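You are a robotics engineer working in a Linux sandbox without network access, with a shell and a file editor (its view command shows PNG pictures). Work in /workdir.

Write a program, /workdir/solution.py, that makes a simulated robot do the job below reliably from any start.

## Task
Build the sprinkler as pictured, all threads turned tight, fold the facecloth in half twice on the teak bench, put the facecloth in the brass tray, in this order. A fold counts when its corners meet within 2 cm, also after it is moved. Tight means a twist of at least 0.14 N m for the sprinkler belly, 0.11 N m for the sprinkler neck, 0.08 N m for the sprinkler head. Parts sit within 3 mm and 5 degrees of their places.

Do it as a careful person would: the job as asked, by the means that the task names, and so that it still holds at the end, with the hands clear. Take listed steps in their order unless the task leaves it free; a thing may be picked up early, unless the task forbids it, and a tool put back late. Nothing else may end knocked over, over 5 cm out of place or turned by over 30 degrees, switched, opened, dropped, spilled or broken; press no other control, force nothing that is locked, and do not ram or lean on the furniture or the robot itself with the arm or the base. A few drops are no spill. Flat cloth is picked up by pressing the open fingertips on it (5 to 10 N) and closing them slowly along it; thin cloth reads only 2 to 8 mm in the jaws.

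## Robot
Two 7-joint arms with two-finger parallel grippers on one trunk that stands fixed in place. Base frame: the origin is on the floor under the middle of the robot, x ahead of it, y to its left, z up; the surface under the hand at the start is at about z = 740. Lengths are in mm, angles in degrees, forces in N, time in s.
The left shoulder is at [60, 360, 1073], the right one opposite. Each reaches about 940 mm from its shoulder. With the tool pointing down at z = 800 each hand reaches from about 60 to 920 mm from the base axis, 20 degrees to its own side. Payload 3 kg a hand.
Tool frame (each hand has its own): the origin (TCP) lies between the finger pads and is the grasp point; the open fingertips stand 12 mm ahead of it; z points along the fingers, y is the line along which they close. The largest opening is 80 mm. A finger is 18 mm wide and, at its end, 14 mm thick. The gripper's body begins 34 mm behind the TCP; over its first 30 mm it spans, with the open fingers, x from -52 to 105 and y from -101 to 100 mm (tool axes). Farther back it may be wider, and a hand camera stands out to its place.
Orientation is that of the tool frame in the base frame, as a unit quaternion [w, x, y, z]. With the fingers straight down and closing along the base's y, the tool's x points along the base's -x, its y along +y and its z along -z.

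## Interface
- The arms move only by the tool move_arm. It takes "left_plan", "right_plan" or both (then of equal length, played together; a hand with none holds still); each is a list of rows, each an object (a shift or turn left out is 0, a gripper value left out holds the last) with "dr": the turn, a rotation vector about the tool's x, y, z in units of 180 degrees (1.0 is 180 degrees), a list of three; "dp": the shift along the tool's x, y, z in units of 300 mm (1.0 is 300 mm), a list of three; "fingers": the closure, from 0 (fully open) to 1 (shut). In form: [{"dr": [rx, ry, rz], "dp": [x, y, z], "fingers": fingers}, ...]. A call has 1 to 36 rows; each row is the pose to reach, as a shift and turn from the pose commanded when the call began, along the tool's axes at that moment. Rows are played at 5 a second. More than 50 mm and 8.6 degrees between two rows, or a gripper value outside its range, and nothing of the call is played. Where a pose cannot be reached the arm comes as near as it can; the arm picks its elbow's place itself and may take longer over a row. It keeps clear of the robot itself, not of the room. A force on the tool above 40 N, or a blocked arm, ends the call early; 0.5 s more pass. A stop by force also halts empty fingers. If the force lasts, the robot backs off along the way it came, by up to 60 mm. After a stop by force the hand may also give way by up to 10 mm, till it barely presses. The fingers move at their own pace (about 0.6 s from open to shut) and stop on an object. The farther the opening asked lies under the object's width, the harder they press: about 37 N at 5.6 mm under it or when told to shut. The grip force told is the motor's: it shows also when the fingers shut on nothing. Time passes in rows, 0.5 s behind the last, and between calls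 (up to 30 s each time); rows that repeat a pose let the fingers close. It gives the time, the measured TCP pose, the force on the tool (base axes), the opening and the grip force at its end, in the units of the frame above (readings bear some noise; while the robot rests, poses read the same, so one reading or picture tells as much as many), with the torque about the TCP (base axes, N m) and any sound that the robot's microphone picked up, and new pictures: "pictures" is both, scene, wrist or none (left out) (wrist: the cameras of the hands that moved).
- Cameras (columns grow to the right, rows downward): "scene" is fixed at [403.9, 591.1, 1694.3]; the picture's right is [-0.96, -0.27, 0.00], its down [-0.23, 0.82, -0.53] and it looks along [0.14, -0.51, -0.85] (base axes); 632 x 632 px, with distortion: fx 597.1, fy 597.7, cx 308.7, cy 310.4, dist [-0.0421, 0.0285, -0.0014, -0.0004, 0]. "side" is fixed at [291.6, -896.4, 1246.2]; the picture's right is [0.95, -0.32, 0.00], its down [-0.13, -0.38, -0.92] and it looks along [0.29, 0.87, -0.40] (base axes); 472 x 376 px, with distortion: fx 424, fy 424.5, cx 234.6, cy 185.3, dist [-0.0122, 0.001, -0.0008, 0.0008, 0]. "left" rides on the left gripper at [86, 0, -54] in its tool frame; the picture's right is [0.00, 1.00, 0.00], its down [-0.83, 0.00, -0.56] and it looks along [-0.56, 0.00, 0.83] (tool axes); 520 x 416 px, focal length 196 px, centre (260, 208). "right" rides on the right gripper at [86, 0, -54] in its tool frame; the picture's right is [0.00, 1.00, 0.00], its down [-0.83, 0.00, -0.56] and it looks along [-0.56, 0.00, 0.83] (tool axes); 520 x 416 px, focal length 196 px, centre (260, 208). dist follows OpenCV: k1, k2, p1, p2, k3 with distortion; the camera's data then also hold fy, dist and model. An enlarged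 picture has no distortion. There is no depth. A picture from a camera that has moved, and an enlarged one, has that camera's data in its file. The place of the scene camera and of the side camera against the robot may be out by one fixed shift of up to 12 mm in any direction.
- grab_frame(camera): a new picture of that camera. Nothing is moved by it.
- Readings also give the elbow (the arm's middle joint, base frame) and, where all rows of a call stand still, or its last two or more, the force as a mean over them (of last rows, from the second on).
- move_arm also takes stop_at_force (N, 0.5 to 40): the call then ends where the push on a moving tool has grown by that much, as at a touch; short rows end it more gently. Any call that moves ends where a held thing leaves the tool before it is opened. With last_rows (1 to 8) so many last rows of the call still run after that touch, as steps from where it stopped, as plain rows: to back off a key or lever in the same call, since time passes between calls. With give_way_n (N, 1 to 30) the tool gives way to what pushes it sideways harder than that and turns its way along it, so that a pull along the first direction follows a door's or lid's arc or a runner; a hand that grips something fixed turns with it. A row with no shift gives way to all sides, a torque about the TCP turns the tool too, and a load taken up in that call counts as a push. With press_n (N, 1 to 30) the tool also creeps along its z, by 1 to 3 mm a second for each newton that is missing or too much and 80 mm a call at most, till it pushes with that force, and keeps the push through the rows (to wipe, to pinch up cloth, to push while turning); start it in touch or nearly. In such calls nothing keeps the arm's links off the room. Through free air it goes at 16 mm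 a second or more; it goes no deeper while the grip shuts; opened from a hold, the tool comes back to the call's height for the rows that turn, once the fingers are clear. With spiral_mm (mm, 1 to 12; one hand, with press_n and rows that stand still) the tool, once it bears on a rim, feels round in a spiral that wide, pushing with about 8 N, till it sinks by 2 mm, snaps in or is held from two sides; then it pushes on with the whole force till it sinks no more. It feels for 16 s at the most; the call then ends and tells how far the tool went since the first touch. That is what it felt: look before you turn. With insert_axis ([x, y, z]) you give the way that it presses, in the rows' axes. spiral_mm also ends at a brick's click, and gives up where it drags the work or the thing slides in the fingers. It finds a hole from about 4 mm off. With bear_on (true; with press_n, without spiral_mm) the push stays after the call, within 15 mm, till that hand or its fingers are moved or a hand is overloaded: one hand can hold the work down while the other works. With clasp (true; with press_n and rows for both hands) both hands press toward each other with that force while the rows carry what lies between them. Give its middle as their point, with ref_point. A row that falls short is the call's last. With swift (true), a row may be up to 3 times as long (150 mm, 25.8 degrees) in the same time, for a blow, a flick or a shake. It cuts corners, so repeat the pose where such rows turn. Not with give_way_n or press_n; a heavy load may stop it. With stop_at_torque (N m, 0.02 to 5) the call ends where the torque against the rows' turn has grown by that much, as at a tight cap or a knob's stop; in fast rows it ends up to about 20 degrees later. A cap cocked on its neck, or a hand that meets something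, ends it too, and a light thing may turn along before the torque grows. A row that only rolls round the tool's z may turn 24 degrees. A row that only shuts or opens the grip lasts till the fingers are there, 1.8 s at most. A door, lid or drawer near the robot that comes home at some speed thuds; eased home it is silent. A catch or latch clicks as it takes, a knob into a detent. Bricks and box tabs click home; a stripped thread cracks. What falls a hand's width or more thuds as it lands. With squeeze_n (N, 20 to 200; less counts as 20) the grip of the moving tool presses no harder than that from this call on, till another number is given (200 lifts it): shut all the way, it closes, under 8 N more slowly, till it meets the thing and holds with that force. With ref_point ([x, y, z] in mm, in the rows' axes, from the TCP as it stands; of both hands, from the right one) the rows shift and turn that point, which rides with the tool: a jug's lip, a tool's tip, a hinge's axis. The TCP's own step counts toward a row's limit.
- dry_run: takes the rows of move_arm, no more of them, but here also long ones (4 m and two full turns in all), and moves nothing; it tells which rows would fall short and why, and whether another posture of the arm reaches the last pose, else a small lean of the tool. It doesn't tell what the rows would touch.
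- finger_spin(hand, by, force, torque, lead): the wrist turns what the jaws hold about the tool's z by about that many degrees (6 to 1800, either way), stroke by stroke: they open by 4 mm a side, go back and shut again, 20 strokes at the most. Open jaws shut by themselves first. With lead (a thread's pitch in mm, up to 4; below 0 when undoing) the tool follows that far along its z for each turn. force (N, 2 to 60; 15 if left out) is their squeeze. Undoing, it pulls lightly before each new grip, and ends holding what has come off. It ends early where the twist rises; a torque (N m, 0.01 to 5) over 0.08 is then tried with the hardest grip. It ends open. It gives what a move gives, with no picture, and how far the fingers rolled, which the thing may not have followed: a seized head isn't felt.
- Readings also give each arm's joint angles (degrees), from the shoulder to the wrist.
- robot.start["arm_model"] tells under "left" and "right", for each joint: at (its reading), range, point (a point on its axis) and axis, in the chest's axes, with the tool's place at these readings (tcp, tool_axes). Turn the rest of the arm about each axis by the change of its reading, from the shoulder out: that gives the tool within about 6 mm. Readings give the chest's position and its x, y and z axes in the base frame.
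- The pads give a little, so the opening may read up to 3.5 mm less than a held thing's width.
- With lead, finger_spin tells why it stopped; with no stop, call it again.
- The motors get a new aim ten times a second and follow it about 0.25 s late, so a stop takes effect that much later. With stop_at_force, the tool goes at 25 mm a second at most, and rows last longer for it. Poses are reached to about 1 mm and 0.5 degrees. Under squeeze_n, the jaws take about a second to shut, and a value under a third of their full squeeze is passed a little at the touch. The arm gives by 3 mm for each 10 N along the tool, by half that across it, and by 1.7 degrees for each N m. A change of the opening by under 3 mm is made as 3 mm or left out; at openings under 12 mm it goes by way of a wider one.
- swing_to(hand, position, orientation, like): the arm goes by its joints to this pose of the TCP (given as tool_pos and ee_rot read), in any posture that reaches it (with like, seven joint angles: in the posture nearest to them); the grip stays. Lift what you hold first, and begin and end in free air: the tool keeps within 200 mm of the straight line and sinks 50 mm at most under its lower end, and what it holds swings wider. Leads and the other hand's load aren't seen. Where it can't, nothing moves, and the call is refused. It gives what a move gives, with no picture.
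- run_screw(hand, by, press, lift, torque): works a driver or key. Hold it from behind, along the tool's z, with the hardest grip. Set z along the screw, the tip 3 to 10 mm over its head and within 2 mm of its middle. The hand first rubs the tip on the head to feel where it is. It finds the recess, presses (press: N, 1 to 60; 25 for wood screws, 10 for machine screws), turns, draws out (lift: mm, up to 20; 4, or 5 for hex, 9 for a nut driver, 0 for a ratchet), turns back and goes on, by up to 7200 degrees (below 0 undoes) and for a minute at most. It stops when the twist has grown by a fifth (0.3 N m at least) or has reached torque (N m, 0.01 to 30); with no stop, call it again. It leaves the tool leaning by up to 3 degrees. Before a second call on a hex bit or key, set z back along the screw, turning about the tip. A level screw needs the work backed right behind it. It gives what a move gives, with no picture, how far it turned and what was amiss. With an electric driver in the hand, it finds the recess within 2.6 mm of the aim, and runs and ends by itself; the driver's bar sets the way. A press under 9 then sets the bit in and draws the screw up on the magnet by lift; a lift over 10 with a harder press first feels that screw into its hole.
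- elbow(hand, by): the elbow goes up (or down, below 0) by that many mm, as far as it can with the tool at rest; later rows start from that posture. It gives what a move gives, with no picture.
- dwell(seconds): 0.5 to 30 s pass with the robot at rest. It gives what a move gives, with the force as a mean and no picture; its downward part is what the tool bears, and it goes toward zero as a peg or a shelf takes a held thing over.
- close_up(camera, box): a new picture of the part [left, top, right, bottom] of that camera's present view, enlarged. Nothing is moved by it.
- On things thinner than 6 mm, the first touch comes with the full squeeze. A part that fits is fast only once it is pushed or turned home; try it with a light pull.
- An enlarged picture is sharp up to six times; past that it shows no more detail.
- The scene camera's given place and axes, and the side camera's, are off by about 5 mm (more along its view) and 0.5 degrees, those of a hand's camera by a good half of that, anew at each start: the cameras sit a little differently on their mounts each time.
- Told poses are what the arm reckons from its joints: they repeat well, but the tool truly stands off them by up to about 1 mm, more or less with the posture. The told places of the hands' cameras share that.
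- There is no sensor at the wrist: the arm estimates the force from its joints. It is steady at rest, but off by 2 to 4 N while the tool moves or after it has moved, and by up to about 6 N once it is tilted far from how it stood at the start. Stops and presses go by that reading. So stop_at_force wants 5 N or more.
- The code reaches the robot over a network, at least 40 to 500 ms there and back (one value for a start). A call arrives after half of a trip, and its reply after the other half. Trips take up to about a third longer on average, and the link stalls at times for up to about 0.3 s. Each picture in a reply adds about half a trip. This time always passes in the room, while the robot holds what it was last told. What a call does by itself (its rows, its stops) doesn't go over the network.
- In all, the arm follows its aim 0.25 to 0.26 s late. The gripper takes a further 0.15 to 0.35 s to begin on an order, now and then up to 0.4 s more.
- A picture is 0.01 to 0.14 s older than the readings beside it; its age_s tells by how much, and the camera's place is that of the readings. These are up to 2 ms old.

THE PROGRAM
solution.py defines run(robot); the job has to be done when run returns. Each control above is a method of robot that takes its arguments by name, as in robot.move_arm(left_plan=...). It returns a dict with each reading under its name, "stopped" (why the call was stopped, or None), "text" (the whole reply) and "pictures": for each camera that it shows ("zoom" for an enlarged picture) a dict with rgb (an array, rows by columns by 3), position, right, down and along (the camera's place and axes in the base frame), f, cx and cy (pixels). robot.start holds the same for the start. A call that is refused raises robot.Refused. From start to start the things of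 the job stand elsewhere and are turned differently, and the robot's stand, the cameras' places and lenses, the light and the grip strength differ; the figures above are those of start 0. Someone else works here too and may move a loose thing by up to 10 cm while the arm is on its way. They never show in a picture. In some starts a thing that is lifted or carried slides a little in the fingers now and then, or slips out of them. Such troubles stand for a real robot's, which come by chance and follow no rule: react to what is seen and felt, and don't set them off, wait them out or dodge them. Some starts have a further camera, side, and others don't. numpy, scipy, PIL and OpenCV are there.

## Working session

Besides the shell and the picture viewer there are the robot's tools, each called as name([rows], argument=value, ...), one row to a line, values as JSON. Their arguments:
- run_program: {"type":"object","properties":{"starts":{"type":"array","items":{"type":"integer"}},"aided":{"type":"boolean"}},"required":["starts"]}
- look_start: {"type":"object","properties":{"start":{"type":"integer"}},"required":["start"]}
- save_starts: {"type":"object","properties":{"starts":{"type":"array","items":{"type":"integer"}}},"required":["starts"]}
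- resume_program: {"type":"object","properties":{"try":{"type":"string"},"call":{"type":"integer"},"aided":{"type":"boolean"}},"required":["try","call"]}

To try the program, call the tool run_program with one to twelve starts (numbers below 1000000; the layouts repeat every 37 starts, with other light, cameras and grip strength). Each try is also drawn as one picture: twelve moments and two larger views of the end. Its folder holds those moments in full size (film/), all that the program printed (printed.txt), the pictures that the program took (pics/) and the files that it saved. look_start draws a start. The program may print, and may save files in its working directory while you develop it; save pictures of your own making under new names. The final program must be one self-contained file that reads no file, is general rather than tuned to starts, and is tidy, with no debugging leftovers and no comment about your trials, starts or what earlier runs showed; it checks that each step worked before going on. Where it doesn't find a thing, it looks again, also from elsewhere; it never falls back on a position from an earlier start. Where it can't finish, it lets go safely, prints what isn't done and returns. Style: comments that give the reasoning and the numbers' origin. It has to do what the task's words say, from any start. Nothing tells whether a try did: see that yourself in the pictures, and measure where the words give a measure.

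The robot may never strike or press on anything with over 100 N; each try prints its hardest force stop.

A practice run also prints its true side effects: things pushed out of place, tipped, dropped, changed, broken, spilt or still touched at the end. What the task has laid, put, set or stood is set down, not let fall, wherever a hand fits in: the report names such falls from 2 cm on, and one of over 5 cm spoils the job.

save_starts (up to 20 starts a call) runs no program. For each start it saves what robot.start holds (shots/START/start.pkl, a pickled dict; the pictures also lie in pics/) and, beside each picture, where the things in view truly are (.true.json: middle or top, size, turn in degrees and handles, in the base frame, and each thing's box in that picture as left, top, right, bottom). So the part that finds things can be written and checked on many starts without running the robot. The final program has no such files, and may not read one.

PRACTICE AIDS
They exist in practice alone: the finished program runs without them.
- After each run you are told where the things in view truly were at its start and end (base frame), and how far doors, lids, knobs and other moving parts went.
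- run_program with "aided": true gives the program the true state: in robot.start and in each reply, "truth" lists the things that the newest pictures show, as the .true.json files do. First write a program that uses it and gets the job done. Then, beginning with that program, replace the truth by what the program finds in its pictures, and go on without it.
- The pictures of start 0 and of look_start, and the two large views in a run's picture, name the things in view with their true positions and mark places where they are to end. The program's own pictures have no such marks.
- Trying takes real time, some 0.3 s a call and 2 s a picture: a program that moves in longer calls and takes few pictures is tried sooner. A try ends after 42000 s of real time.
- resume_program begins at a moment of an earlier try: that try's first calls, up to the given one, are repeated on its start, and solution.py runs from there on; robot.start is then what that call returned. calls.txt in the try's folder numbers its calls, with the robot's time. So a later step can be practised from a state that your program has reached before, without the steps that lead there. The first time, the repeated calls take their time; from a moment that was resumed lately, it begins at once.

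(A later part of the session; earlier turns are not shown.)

```bash
cd /workdir && cat e10.py && cat src/75_fold.py && wc -l src/*.py dev.py ef.py solution.py
```

```text
STARTS=[28,5,10,11,23,35,25,3,24,9,4,16]
TR=[(Pinch(70,46,0,10,0,3,30),4),(Pinch(60,27,12,10,1,3,30),6),(Pinch(70,46,0,10,0,3,30),16),(Pinch(60,27,12,10,0,3,30),6)]
@guarded
def run(R):
    global DOUBLE
    i=STARTS.index(layout_index(true_corners()))
    if i%2: DOUBLE=DOUBLE._replace(follow=1); FOLD2.update(beyond=43,aside=-4)
    log('V',FOLD2,DOUBLE)
    def rest(F,strip):
        global FOURFOLD
        pad=F.fold_across(strip)
        for k in range(3):
            FOURFOLD,CARRY['above']=TR[(i//2+k)%4]; log('V',FOURFOLD,CARRY)
            try:
                if k<2: pad=F.carry(pad,pad,0)
                else: F.put_in_tray(pad)
            except Mishap as m: print('carry:',m); return
    attempts(dev_folder(R),3,rest)


# ---------------------------------------------------------------- folding the facecloth
# The cloth is lifted by a corner, and the left hand catches the next one as it hangs. Laid down
# so, its trailing edge lies straight. Taken up by that edge, it is laid down again and folded
# back on itself. The right hand alone makes the second fold and carries the cloth to the tray.
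PARK = {hand: pose_at(SHOULDER[hand] + [530, 0, 20]) for hand in HANDS}
STRIP_YAW = -20.0  # slanted, so that the right arm reaches the far end past the left hand
HANG_HEIGHT = 1330.0  # the diagonal hangs clear of the bench, and the arm still reaches
FULL_STRETCH = 770.0  # from shoulder to wrist with the fingers down; dry runs fall short at 800
# The jaws' opening for a pinch, how far in from the edge it is made, and the widths that the
# jaws then read. Fingers that start close together gather the upper layers only.
Pinch = namedtuple('Pinch', 'opening inset tilt push follow least most')
CORNER = Pinch(36, 19, 6, 7, 0, 1.5, 30)
MIDDLE = Pinch(60, 0, 0, 10, 0, 1.5, 30)
SINGLE = Pinch(36, 18, 0, 7, 0, 1.5, 9)
DOUBLE = Pinch(50, 22, 7, 10, 0, 6.5, 14)
FOURFOLD = Pinch(70, 46, 0, 10, 0, 14, 30)
FOLD1 = dict(beyond=28, height=26, shift=-4)
FOLD2 = dict(across=30, beyond=58, height=36, aside=-9)
CARRY = dict(across=40, above=4)


def leaned(hand, pose, least=0):
    """The pose, leant toward the shoulder by as much as the arm needs to reach it."""
    away = heading(arm_heading(hand, pose) - pose[3])
    for lean in range(least, 32, 2):
        leaning = pose + lean * np.r_[0, 0, 0, 0, -away[0], away[1]]
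        if norm(backed(leaning, WRIST_BACK)[:3] - SHOULDER[hand]) < FULL_STRETCH:
            break
    return leaning


def check(condition, otherwise):
    if not condition:
        raise Mishap(otherwise)


class Folder:
    """Folds the facecloth twice between the tray and the bench's right end, and lays it in the tray."""

    def __init__(self, arms, eyes, room):
        self.arms, self.eyes, self.room = arms, eyes, room
        self.front, self.end = room.layout.front, room.layout.wall - BENCH_LENGTH
        self.hook = np.array([self.front + 200, self.end + 160, HANG_HEIGHT])
        self.calibrated = False
        self.attempt = 0
        self.hang_length = np.hypot(CLOTH_LONG, CLOTH_SHORT)

    def fold(self):
        """Returns whether the cloth lies folded in the tray. After a mishap it starts afresh."""
        for self.attempt in range(12):
            try:
                self.let_go()
                if not self.calibrated:
                    self.calibrate()
                strip = self.fold_lengthwise(self.lay_out(self.catch_corner(self.hang_by_corner())))
                self.put_in_tray(self.fold_across(strip))
                return True
            except Mishap as mishap:
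                print(f'Facecloth: {mishap}.')
        return False

    def holds(self, hand):
        return SINGLE.least < self.arms.width(hand) < FOURFOLD.most

    def go(self, hand, pose, opening=None):
        travel(self.arms, self.room, hand, pose, opening)

    def calibrate(self):
        """Measures how the right camera sits on its hand, with the sprinkler as the mark."""
        stack = self.room.parts['foot']
        spot = at_height(stack.centre + [-60, -260, 0], 1060)
        views = []
        for turn in (-25, 25):
            self.go('right', pose_at(spot, bearing(stack.centre - spot) + turn), WIDE_OPEN)
            views.append(self.eyes.closer('right', stack.envelope(18)))
        mount = np.zeros(6)
        align(views, stack, (0, 0, 0, 0), (12, 8, 6, 4, 3, 2, 1.5, 1, 0.7, 0.7), mount)
        log('  mount right', mount[:3], np.degrees(mount[3:]), edge_support(views, stack))
        if edge_support(views, stack) > SURE:  # else the told place, some 3 mm off, has to do
            self.eyes.mount['right'] = mount
        self.calibrated = True

    def pinch(self, hand, pose, inward, pinch):
        """Presses the open fingertips on the cloth and closes them. Returns whether they hold it.

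        `pose` stands on the cloth's edge; `inward` is the bearing from there into the cloth.
        """
        arms, inward = self.arms, heading(inward)
        side = np.sign(axes_of(pose)[:, 1] @ inward)
        pose = pose + np.r_[pinch.inset * inward, 0, 0, side * pinch.tilt]
        # The tray is light: a finger that hooks its rim would drag it away.
        tips = pose[:3] + np.linspace(-1, 1, 9)[:, None] * (pinch.opening / 2 + 14) * inward
        check(np.abs(self.room.layout.tray.outside(tips)).min() > 12, "it lies too near the tray's rim")
        arms.move(hand, at_height(pose, BENCH + 80), opening=pinch.opening)
        arms.feel(hand, at_height(pose, BENCH + 8))
        arms.grip([hand], pinch.opening, press_n=pinch.push)
        log('  pressed', hand, arms.pose(hand)[2] - BENCH)
        openings = np.r_[np.linspace(pinch.opening, 0, pinch.opening // 5 + 1), [0] * 4]
        way = pinch.follow * inward @ axes_of(pose) / 300
        kept = arms.play({hand: [{'fingers': closure(opening), 'dp': (way * (pinch.opening - opening) / 2).tolist()}
                                 for opening in openings]}, press_n=pinch.push)
        log('  pinched', hand, arms.pose(hand)[2] - BENCH, 'w', arms.width(hand), arms.reply[hand + '_finger_force'])
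        return kept and pinch.least < arms.width(hand) < pinch.most

    def open_slowly(self, hands, opening):
        openings = np.r_[np.arange(self.arms.width(hands[-1]) + 6, opening, 7), opening, opening]
        self.arms.play({hand: [{'fingers': closure(step)} for step in openings] for hand in hands})

    def let_go(self):
        """Sets down what the hands hold, and parks the left one."""
        arms = self.arms
        if self.holds('left') and not self.holds('right'):
            self.go('right', shifted(PARK['right'], [60, -120, 60]))
            self.go('left', pose_at(self.strip_edge().at(40, 20, 50), STRIP_YAW))
        if self.holds('left'):
            self.open_slowly(['left'], 48)
        arms.move('left', backed(arms.pose('left'), 90 * (arms.pose('left')[2] < 1040)))
        self.go('left', PARK['left'], WIDE_OPEN)
        straighten(arms, self.room, 'left')
        if self.holds('right'):
            arms.move('right', pose_at(self.hook, arms.pose('right')[3]), stride=25)
            self.trail_down()

    def strip_edge(self):
        """Where the open edge of the first fold is to lie: as far left as the tray lets it."""
        start = np.array([max(self.front + 80, 370), 0, 0])  # nearer, the right arm is too bent
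        edge = Edge(start, start + heading(STRIP_YAW))
        past = ((self.room.layout.tray.corners() - edge.start) @ edge.axes[1]).max() + 42
        start = edge.start + [0, past / edge.axes[1, 1], 0]
        return Edge(start, start + CLOTH_LONG * edge.axes[0])

    def corner_near(self, hand, spot, reach, ways):
        square = Oblong(spot, 0, (2 * reach + 80,) * 2)
        chart = Chart(spot - reach - 45, spot + reach + 45, 1.5)
        return find_corner(self.eyes.closer(hand, square.corners()), chart,
                           norm(chart.points(BENCH) - spot) < reach, ways)

    def pick_up(self):
        """Pinches the clearest corner of the heap or, where none is sure, the heap's middle."""
        arms, layout = self.arms, self.room.layout
        straighten(arms, self.room, 'right')
        aside = heading(137 * self.attempt) * min(15 * self.attempt, 30)
        self.go('right', pose_at(np.array([self.front + 300, self.end + 230, 1100]) + aside, pitch=15), WIDE_OPEN)
        view = self.eyes.whole('right')
        chart = Chart((self.front - 40, self.end - 100), (self.front + 640, self.end + 720), 1.5)
        points = chart.points(BENCH)
        heap = largest_patch(chart.draw([view], pink_measure, BENCH + 10) > 0.2)
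        check(heap.sum() > 3000, 'the cloth was not seen')
        # The jaws must come down within reach, on the bench or in the tray, not astride its rim.
        out = norm(points - at_height(SHOULDER['right'], BENCH))
        level = (np.abs(layout.tray.outside(points)) > 30) & (points[..., 0] > self.front + 25) & (320 < out) & (out < 790)
        beside = ndimage.distance_transform_edt(~heap) * chart.step < 45  # the hem is not pink
        corner = find_corner(view, chart, level & beside, range(-180, 180, 6), white=0.5)
        log('  heap', heap.sum(), corner.tip, corner.way, corner.clear)
        yaw = (corner.way - 90 + 95) % 360 - 95
        yaw -= 180 * (yaw > 185)
        if corner.clear > 0.6:
            self.go('right', pose_at(corner.tip + UP * 170, yaw))
            corner = self.corner_near('right', corner.tip, 20, corner.way + np.arange(-15, 16, 3))
            log('  corner', corner.tip, corner.way, corner.clear)
        spot, pinch = corner.tip, CORNER
        if corner.clear < 0.7:
            spot, pinch = points.reshape(-1, 3)[(ndimage.distance_transform_edt(heap) * level).argmax()], MIDDLE
            self.go('right', pose_at(spot + UP * 170, yaw))
        check(self.pinch('right', pose_at(spot, yaw), corner.way + 180, pinch), 'the pinch missed it')
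        # Rising over the heap's middle takes the cloth up without dragging it about.
        arms.move('right', pose_at(at_height((points[heap].mean(0) + spot) / 2, 1000), yaw), stride=25)

    def trail_down(self):
        """Draws the hanging cloth down away from the robot, so that its lowest corner trails."""
        yaw, length, near = self.arms.pose('right')[3], self.hang_length, max(self.front + 120, 420)
        self.arms.move('right', *[pose_at((near + x, self.hook[1], BENCH + max(height, 50)), yaw) for x, height in (
            (0, length + 20), (130, length - 60), (220, length - 190), (240, 50))], stride=20)
        self.open_slowly(['right'], 48)

    def hang_by_corner(self):
        """Gets the cloth to hang by one corner. Returns the long edge's other end, from the pinch."""
        arms = self.arms
        self.pick_up()
        arms.move('right', pose_at(self.hook, 170), stride=25)
        # The left camera looks level from here, with room for the cloth to turn before it.
        arms.move('left', pose_at(self.hook + [0, 330, -250], -60), pose_at(self.hook + [0, 290, -290], -90, -55))
        frame = self.hook + np.array([(x, 0, z) for x in (-150, 150) for z in (-140, -540)])

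        def look():
            arms.robot.dwell(seconds=0.8)
            return Hanging(self.eyes.closer('left', frame), arms.pose('right'))

        hangings = [look()]
        if hangings[0].length < 410:  # far short of the diagonal: the lower end may be knotted
            log('  short', hangings[0].length)
            arms.play({'right': [{'dp': [0, 0, drop / 300]} for drop in (110, 110, 0, 0) * 4]}, swift=True)
            arms.robot.dwell(seconds=2)
            hangings = [look()]
        self.hang_length = min(hangings[0].length, 475)
        log('  length', self.hang_length)
        check(self.hang_length > 410, 'it did not hang by one corner')
        for yaw in range(150, -91, -20):
            arms.move('right', pose_at(self.hook, yaw), turn=5)
            hangings.append(look())
            tip, votes = find_hanging_corner(hangings)
            if votes > 2.2 and yaw < wrap(45 - bearing(tip)) + 45 + 50:
                break
        log('  hang', len(hangings), (bearing(tip), norm(tip[:2]), tip[2]), norm(tip), votes)
        # Lower than the long edge reaches, it is a bulge in the short one that has been found.
        check(votes > 1.7 and norm(tip) < 387 and abs(wrap(45 - bearing(tip))) < 145, 'no corner stood out to be caught')
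        return tip

    def catch_corner(self, tip):
        """Turns that corner to the left hand, which takes it from the side.

        Returns how the right hand has to stand to the long edge for the cloth to unroll.
        """
        arms, yaw = self.arms, wrap(45 - bearing(tip)) + 45
        facing = self.hook + [0, norm(tip[:2]), tip[2]]
        for _ in range(3):
            arms.move('right', pose_at(self.hook, yaw), turn=5)
            arms.move('left', backed(pose_at(facing, -90, -80), 100), opening=48)
            arms.robot.dwell(seconds=2)
            view = self.eyes.closer('left', facing + np.array([(-80, 0, -50), (80, 0, 50)]))
            corner, flap = find_facing_corner(view, self.hook, tip)
            log('  facing', corner - self.hook, flap)
            probe('facing', corner)
            askew = bearing(corner - self.hook) - 90
            if abs(askew) < 18:
                break
            yaw = np.clip(yaw - askew, -100, 190)
        if norm(tip[:2]) < 88:  # so near the middle the flap curls sideways: turn it toward the jaws
            turn = np.clip(yaw - 30 * np.sign(flap), -100, 190) - yaw
            arms.move('right', pose_at(self.hook, yaw + turn), turn=5)
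            arms.robot.dwell(seconds=2)
            corner = self.hook + Rotation.from_euler('z', turn, degrees=True).apply(corner - self.hook)
            probe('turned', corner)
        # Jaws that open wider, or reach deeper, catch the next fold as well.
        catch = pose_at(corner + [0, -8, 14], -90, -80)
        arms.move('left', backed(catch, 50), catch, stride=20)
        arms.grip(['left'], 0)
        arms.grip(['left'], 0)
        log('  caught', arms.width('left'))
        check(SINGLE.least < arms.width('left') < 4, 'the left hand did not catch the corner alone')
        return 0 if flap < 0 and yaw < 90 else 180

    def both(self, edge, inset, *stations, turned=180):
        """Ways for both hands, over the two ends of an edge, through (across, height) stations."""
        # Held high, the left hand leans back to keep out of the right forearm's way.
        return {hand: [leaned(hand, pose_at(edge.at(along, across, height), edge.yaw + turn), lean * (height > 190))
                       for across, height in stations]
                for hand, along, turn, lean in (('left', inset, 0, 14), ('right', edge.length - inset, turned, 0))}

    def lay_tail(self, span, *stations, turned=180):
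        """Draws the hanging cloth down to the right, so that its lower edge trails and lies flat."""
        # Set down steeply, the edge would tuck under; so it is drawn on as soon as it touches.
        edge, inset = self.strip_edge(), (CLOTH_LONG - span) / 2
        self.arms.move_all(self.both(edge, inset, (-25, 305), (-25, 288), turned=turned), stride=15)
        self.arms.move_all(self.both(edge, inset, *stations, turned=turned), stride=25)

    def find_tail(self):
        edge = self.strip_edge()
        near, far = [self.corner_near(hand, edge.at(along + 10, 15), 75, edge.yaw + way + np.arange(-30, 31, 3))
                     for hand, along, way in (('left', 0, 135), ('right', CLOTH_LONG, 45))]
        tail = Edge(near.tip, far.tip)
        log('  tail', (near.tip - edge.start) @ edge.axes.T, (far.tip - edge.start) @ edge.axes.T, tail.length,
            near.way - tail.yaw - 135, far.way - tail.yaw - 45, near.clear, far.clear)
        probe('tail', tail)
        check(min(near.clear, far.clear) > 0.6 and abs(tail.length - CLOTH_LONG) < 20,
              'its edge did not come to lie straight')
        return tail

    def lay_out(self, turned):
        """Spreads the cloth between the hands, lays it down and lets go. Returns the straight edge."""
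        arms, edge = self.arms, self.strip_edge()
        left, right = arms.pose('left'), arms.pose('right')
        span = norm((left - right)[:3]) - 10  # no more than this lies between the hands
        ways = self.both(edge, (CLOTH_LONG - span) / 2, (-25, 305), turned=turned)
        arms.move_all({'left': [pose_at(left[:3] + [0, 100, 80], -70, -45), *ways['left']],
                       'right': [pose_at(right[:3] + [60, 0, -130], (right[3] + edge.yaw + turned) / 2),
                                 *ways['right']]}, stride=25, turn=6)
        # Let go this far out, the upper part falls clear of the edge.
        self.lay_tail(span, (40, 262), (120, 220), (195, 145), (195, 55), turned=turned)
        self.open_slowly(HANDS, SINGLE.opening)
        arms.move_all(self.both(edge, (CLOTH_LONG - span) / 2, (195, 110), (90, 160), turned=turned), stride=20)
        arms.move_all(self.both(edge, 14, (90, 160)))
        return self.find_tail()

    def fold_lengthwise(self, tail):
        """Takes the cloth up by the straight edge and lays that on the other. Returns the open edge."""
        arms, inset = self.arms, 14
        for deeper in (0, 4, 8):
            ways = self.both(tail, inset, (deeper, 100))
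            arms.move_all(ways)
            if all(self.pinch(hand, ways[hand][0], tail.yaw - 90, SINGLE) for hand in HANDS):
                break
            self.open_slowly(HANDS, SINGLE.opening)
            arms.move_all(self.both(tail, inset, (SINGLE.inset, 70), (70, 160)), stride=20)
            tail = self.find_tail()
        else:
            raise Mishap('the pinches missed its corners')
        arms.move_all(self.both(tail, inset + 1, (45, 60), (70, 200), (15, 305)), stride=20)
        span = tail.length - 2 * inset - 2
        probe('hung', tail)
        self.lay_tail(span, (0, 268), (60, 246), (115, 205), (130, 130))
        tail = self.find_tail()
        # Let go just over the lower layer, the pinched rim flips out beyond the jaws.
        inset = (tail.length - span) / 2
        so, h = FOLD1['beyond'] + deeper, FOLD1['height']
        aim = Edge(tail.at(FOLD1['shift'], 0), tail.at(tail.length + FOLD1['shift'], 0))
        arms.move_all(self.both(aim, inset, (so + 25, 65), (so, h + 12), (so, h)), stride=10)
        self.open_slowly(HANDS, SINGLE.opening)
        arms.move_all(self.both(aim, inset, (so, 60), (so, 170)), stride=15)
        arms.move('left', pose_at(tail.at(inset, -170, 330), tail.yaw), PARK['left'])
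        corners = self.inspect(tail, 2 * CLOTH_THICK)
        return Edge(tail.at(*corners[0]), tail.at(*corners[1]))

    def inspect(self, edge, height):
        """Looks straight down on the folded cloth. Returns its corners, if the layers match."""
        width = CLOTH_SHORT / 2
        self.arms.move('right', pose_at(edge.at(edge.length / 2, width / 2, 200), edge.yaw + 90, 15), opening=WIDE_OPEN)
        view = self.eyes.closer('right', edge.at([-40, edge.length + 40], [[-40], [width + 40]]).reshape(-1, 3))
        corners, full = measure_piece(view, edge, width, height - CLOTH_THICK / 2)
        log('  piece', corners, full, 'L', corners[[1, 3], 0] - corners[[0, 2], 0], 'W', corners[2:, 1] - corners[:2, 1])
        probe('piece', edge)
        more_views(self, edge)
        return corners

    def fold_across(self, strip):
        """Lays the strip's far end on its near end. Returns the open edge of the pad."""
        arms, yaw, across = self.arms, strip.yaw + 90, FOLD2['across']
        arms.move('right', pose_at(strip.at(strip.length - DOUBLE.inset, across, 150), yaw))
        check(self.pinch('right', pose_at(strip.at(strip.length, across), yaw), strip.yaw + 180, DOUBLE), 'the pinch missed a layer')
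        probe('pinched', strip)
        # The end goes over in an arch, a little lower than would pull at the fold.
        land, aside = FOLD2['beyond'], across + FOLD2['aside']
        arms.move('right', *[pose_at(strip.at(*station), yaw) for station in (
            (strip.length - 55 - 25 * DOUBLE.follow, across, 60), (strip.length / 2, across, 150), (land + 30, aside, 75), (land, aside, FOLD2['height']))], stride=12)
        probe('placed', strip)
        self.open_slowly(['right'], DOUBLE.opening)
        arms.move('right', pose_at(strip.at(land, aside, 120), yaw), stride=12)
        return self.find_pad(Edge(strip.start, strip.at(strip.length / 2, 0)), 0)

    def find_pad(self, edge, floor):
        start = edge.at(*self.inspect(edge, floor + 4 * CLOTH_THICK)[0])
        return Edge(start, start + edge.length * edge.axes[0])

    def put_in_tray(self, pad):
        """Takes the pad by its open end, which keeps the corners together, and lays it in the tray."""
        arms, layout = self.arms, self.room.layout
        straighten(arms, self.room, 'right')
        self.go('right', pose_at(at_height(layout.tray.centre, 1060) + [0, -80, 0], 70))
        layout.tray = find_tray([self.eyes.whole('right')])
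        start = layout.tray.centre + np.array([-pad.length, CLOTH_SHORT / 2]) / 2 @ layout.tray.axes
        self.carry(pad, Edge(start, start + pad.length * layout.tray.axes[0]), TRAY_FLOOR - BENCH)

    def carry(self, pad, place, floor):
        arms, across = self.arms, CARRY['across']
        inset = FOURFOLD.inset + FOURFOLD.follow * FOURFOLD.opening / 2
        self.go('right', pose_at(pad.at(FOURFOLD.inset, across, 150), pad.yaw + 90))
        check(self.pinch('right', pose_at(pad.at(0, across), pad.yaw + 90), pad.yaw, FOURFOLD), 'the pinch missed a layer')
        rest = 27 + floor
        hang = pad.length - FOURFOLD.inset - FOURFOLD.opening / 2 + 35
        arms.move('right', *[pose_at(pad.at(along, across, height), pad.yaw + 90)
                             for along, height in ((inset + 15, 70), (inset + hang - 50, hang + 60))], stride=12)
        probe('lifted', pad)
        inset = pad.length - hang + 15
        arms.move('right', *[pose_at(place.at(along, across, height), place.yaw + 90) for along, height in (
            (pad.length + 10, hang + 60), (pad.length + 10, hang + 15), (pad.length - 50, hang - 25),
            (inset + 25, 65), (inset, rest + CARRY['above']))], stride=12)
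        probe('down', place)
        self.open_slowly(['right'], FOURFOLD.opening)
        arms.move('right', pose_at(place.at(inset, across, 130), place.yaw + 90), stride=12)
        return self.find_pad(place, floor)
    82 src/00_head.py
    64 src/08_chain.py
   129 src/10_arms.py
   116 src/20_view.py
   190 src/30_shapes.py
    79 src/35_fit.py
   153 src/40_bench.py
   109 src/45_search.py
   131 src/50_room.py
   135 src/55_scout.py
   160 src/60_plan.py
   252 src/65_build.py
   144 src/70_cloth.py
   372 src/75_fold.py
    66 dev.py
    31 ef.py
  2231 solution.py
  4444 total
```

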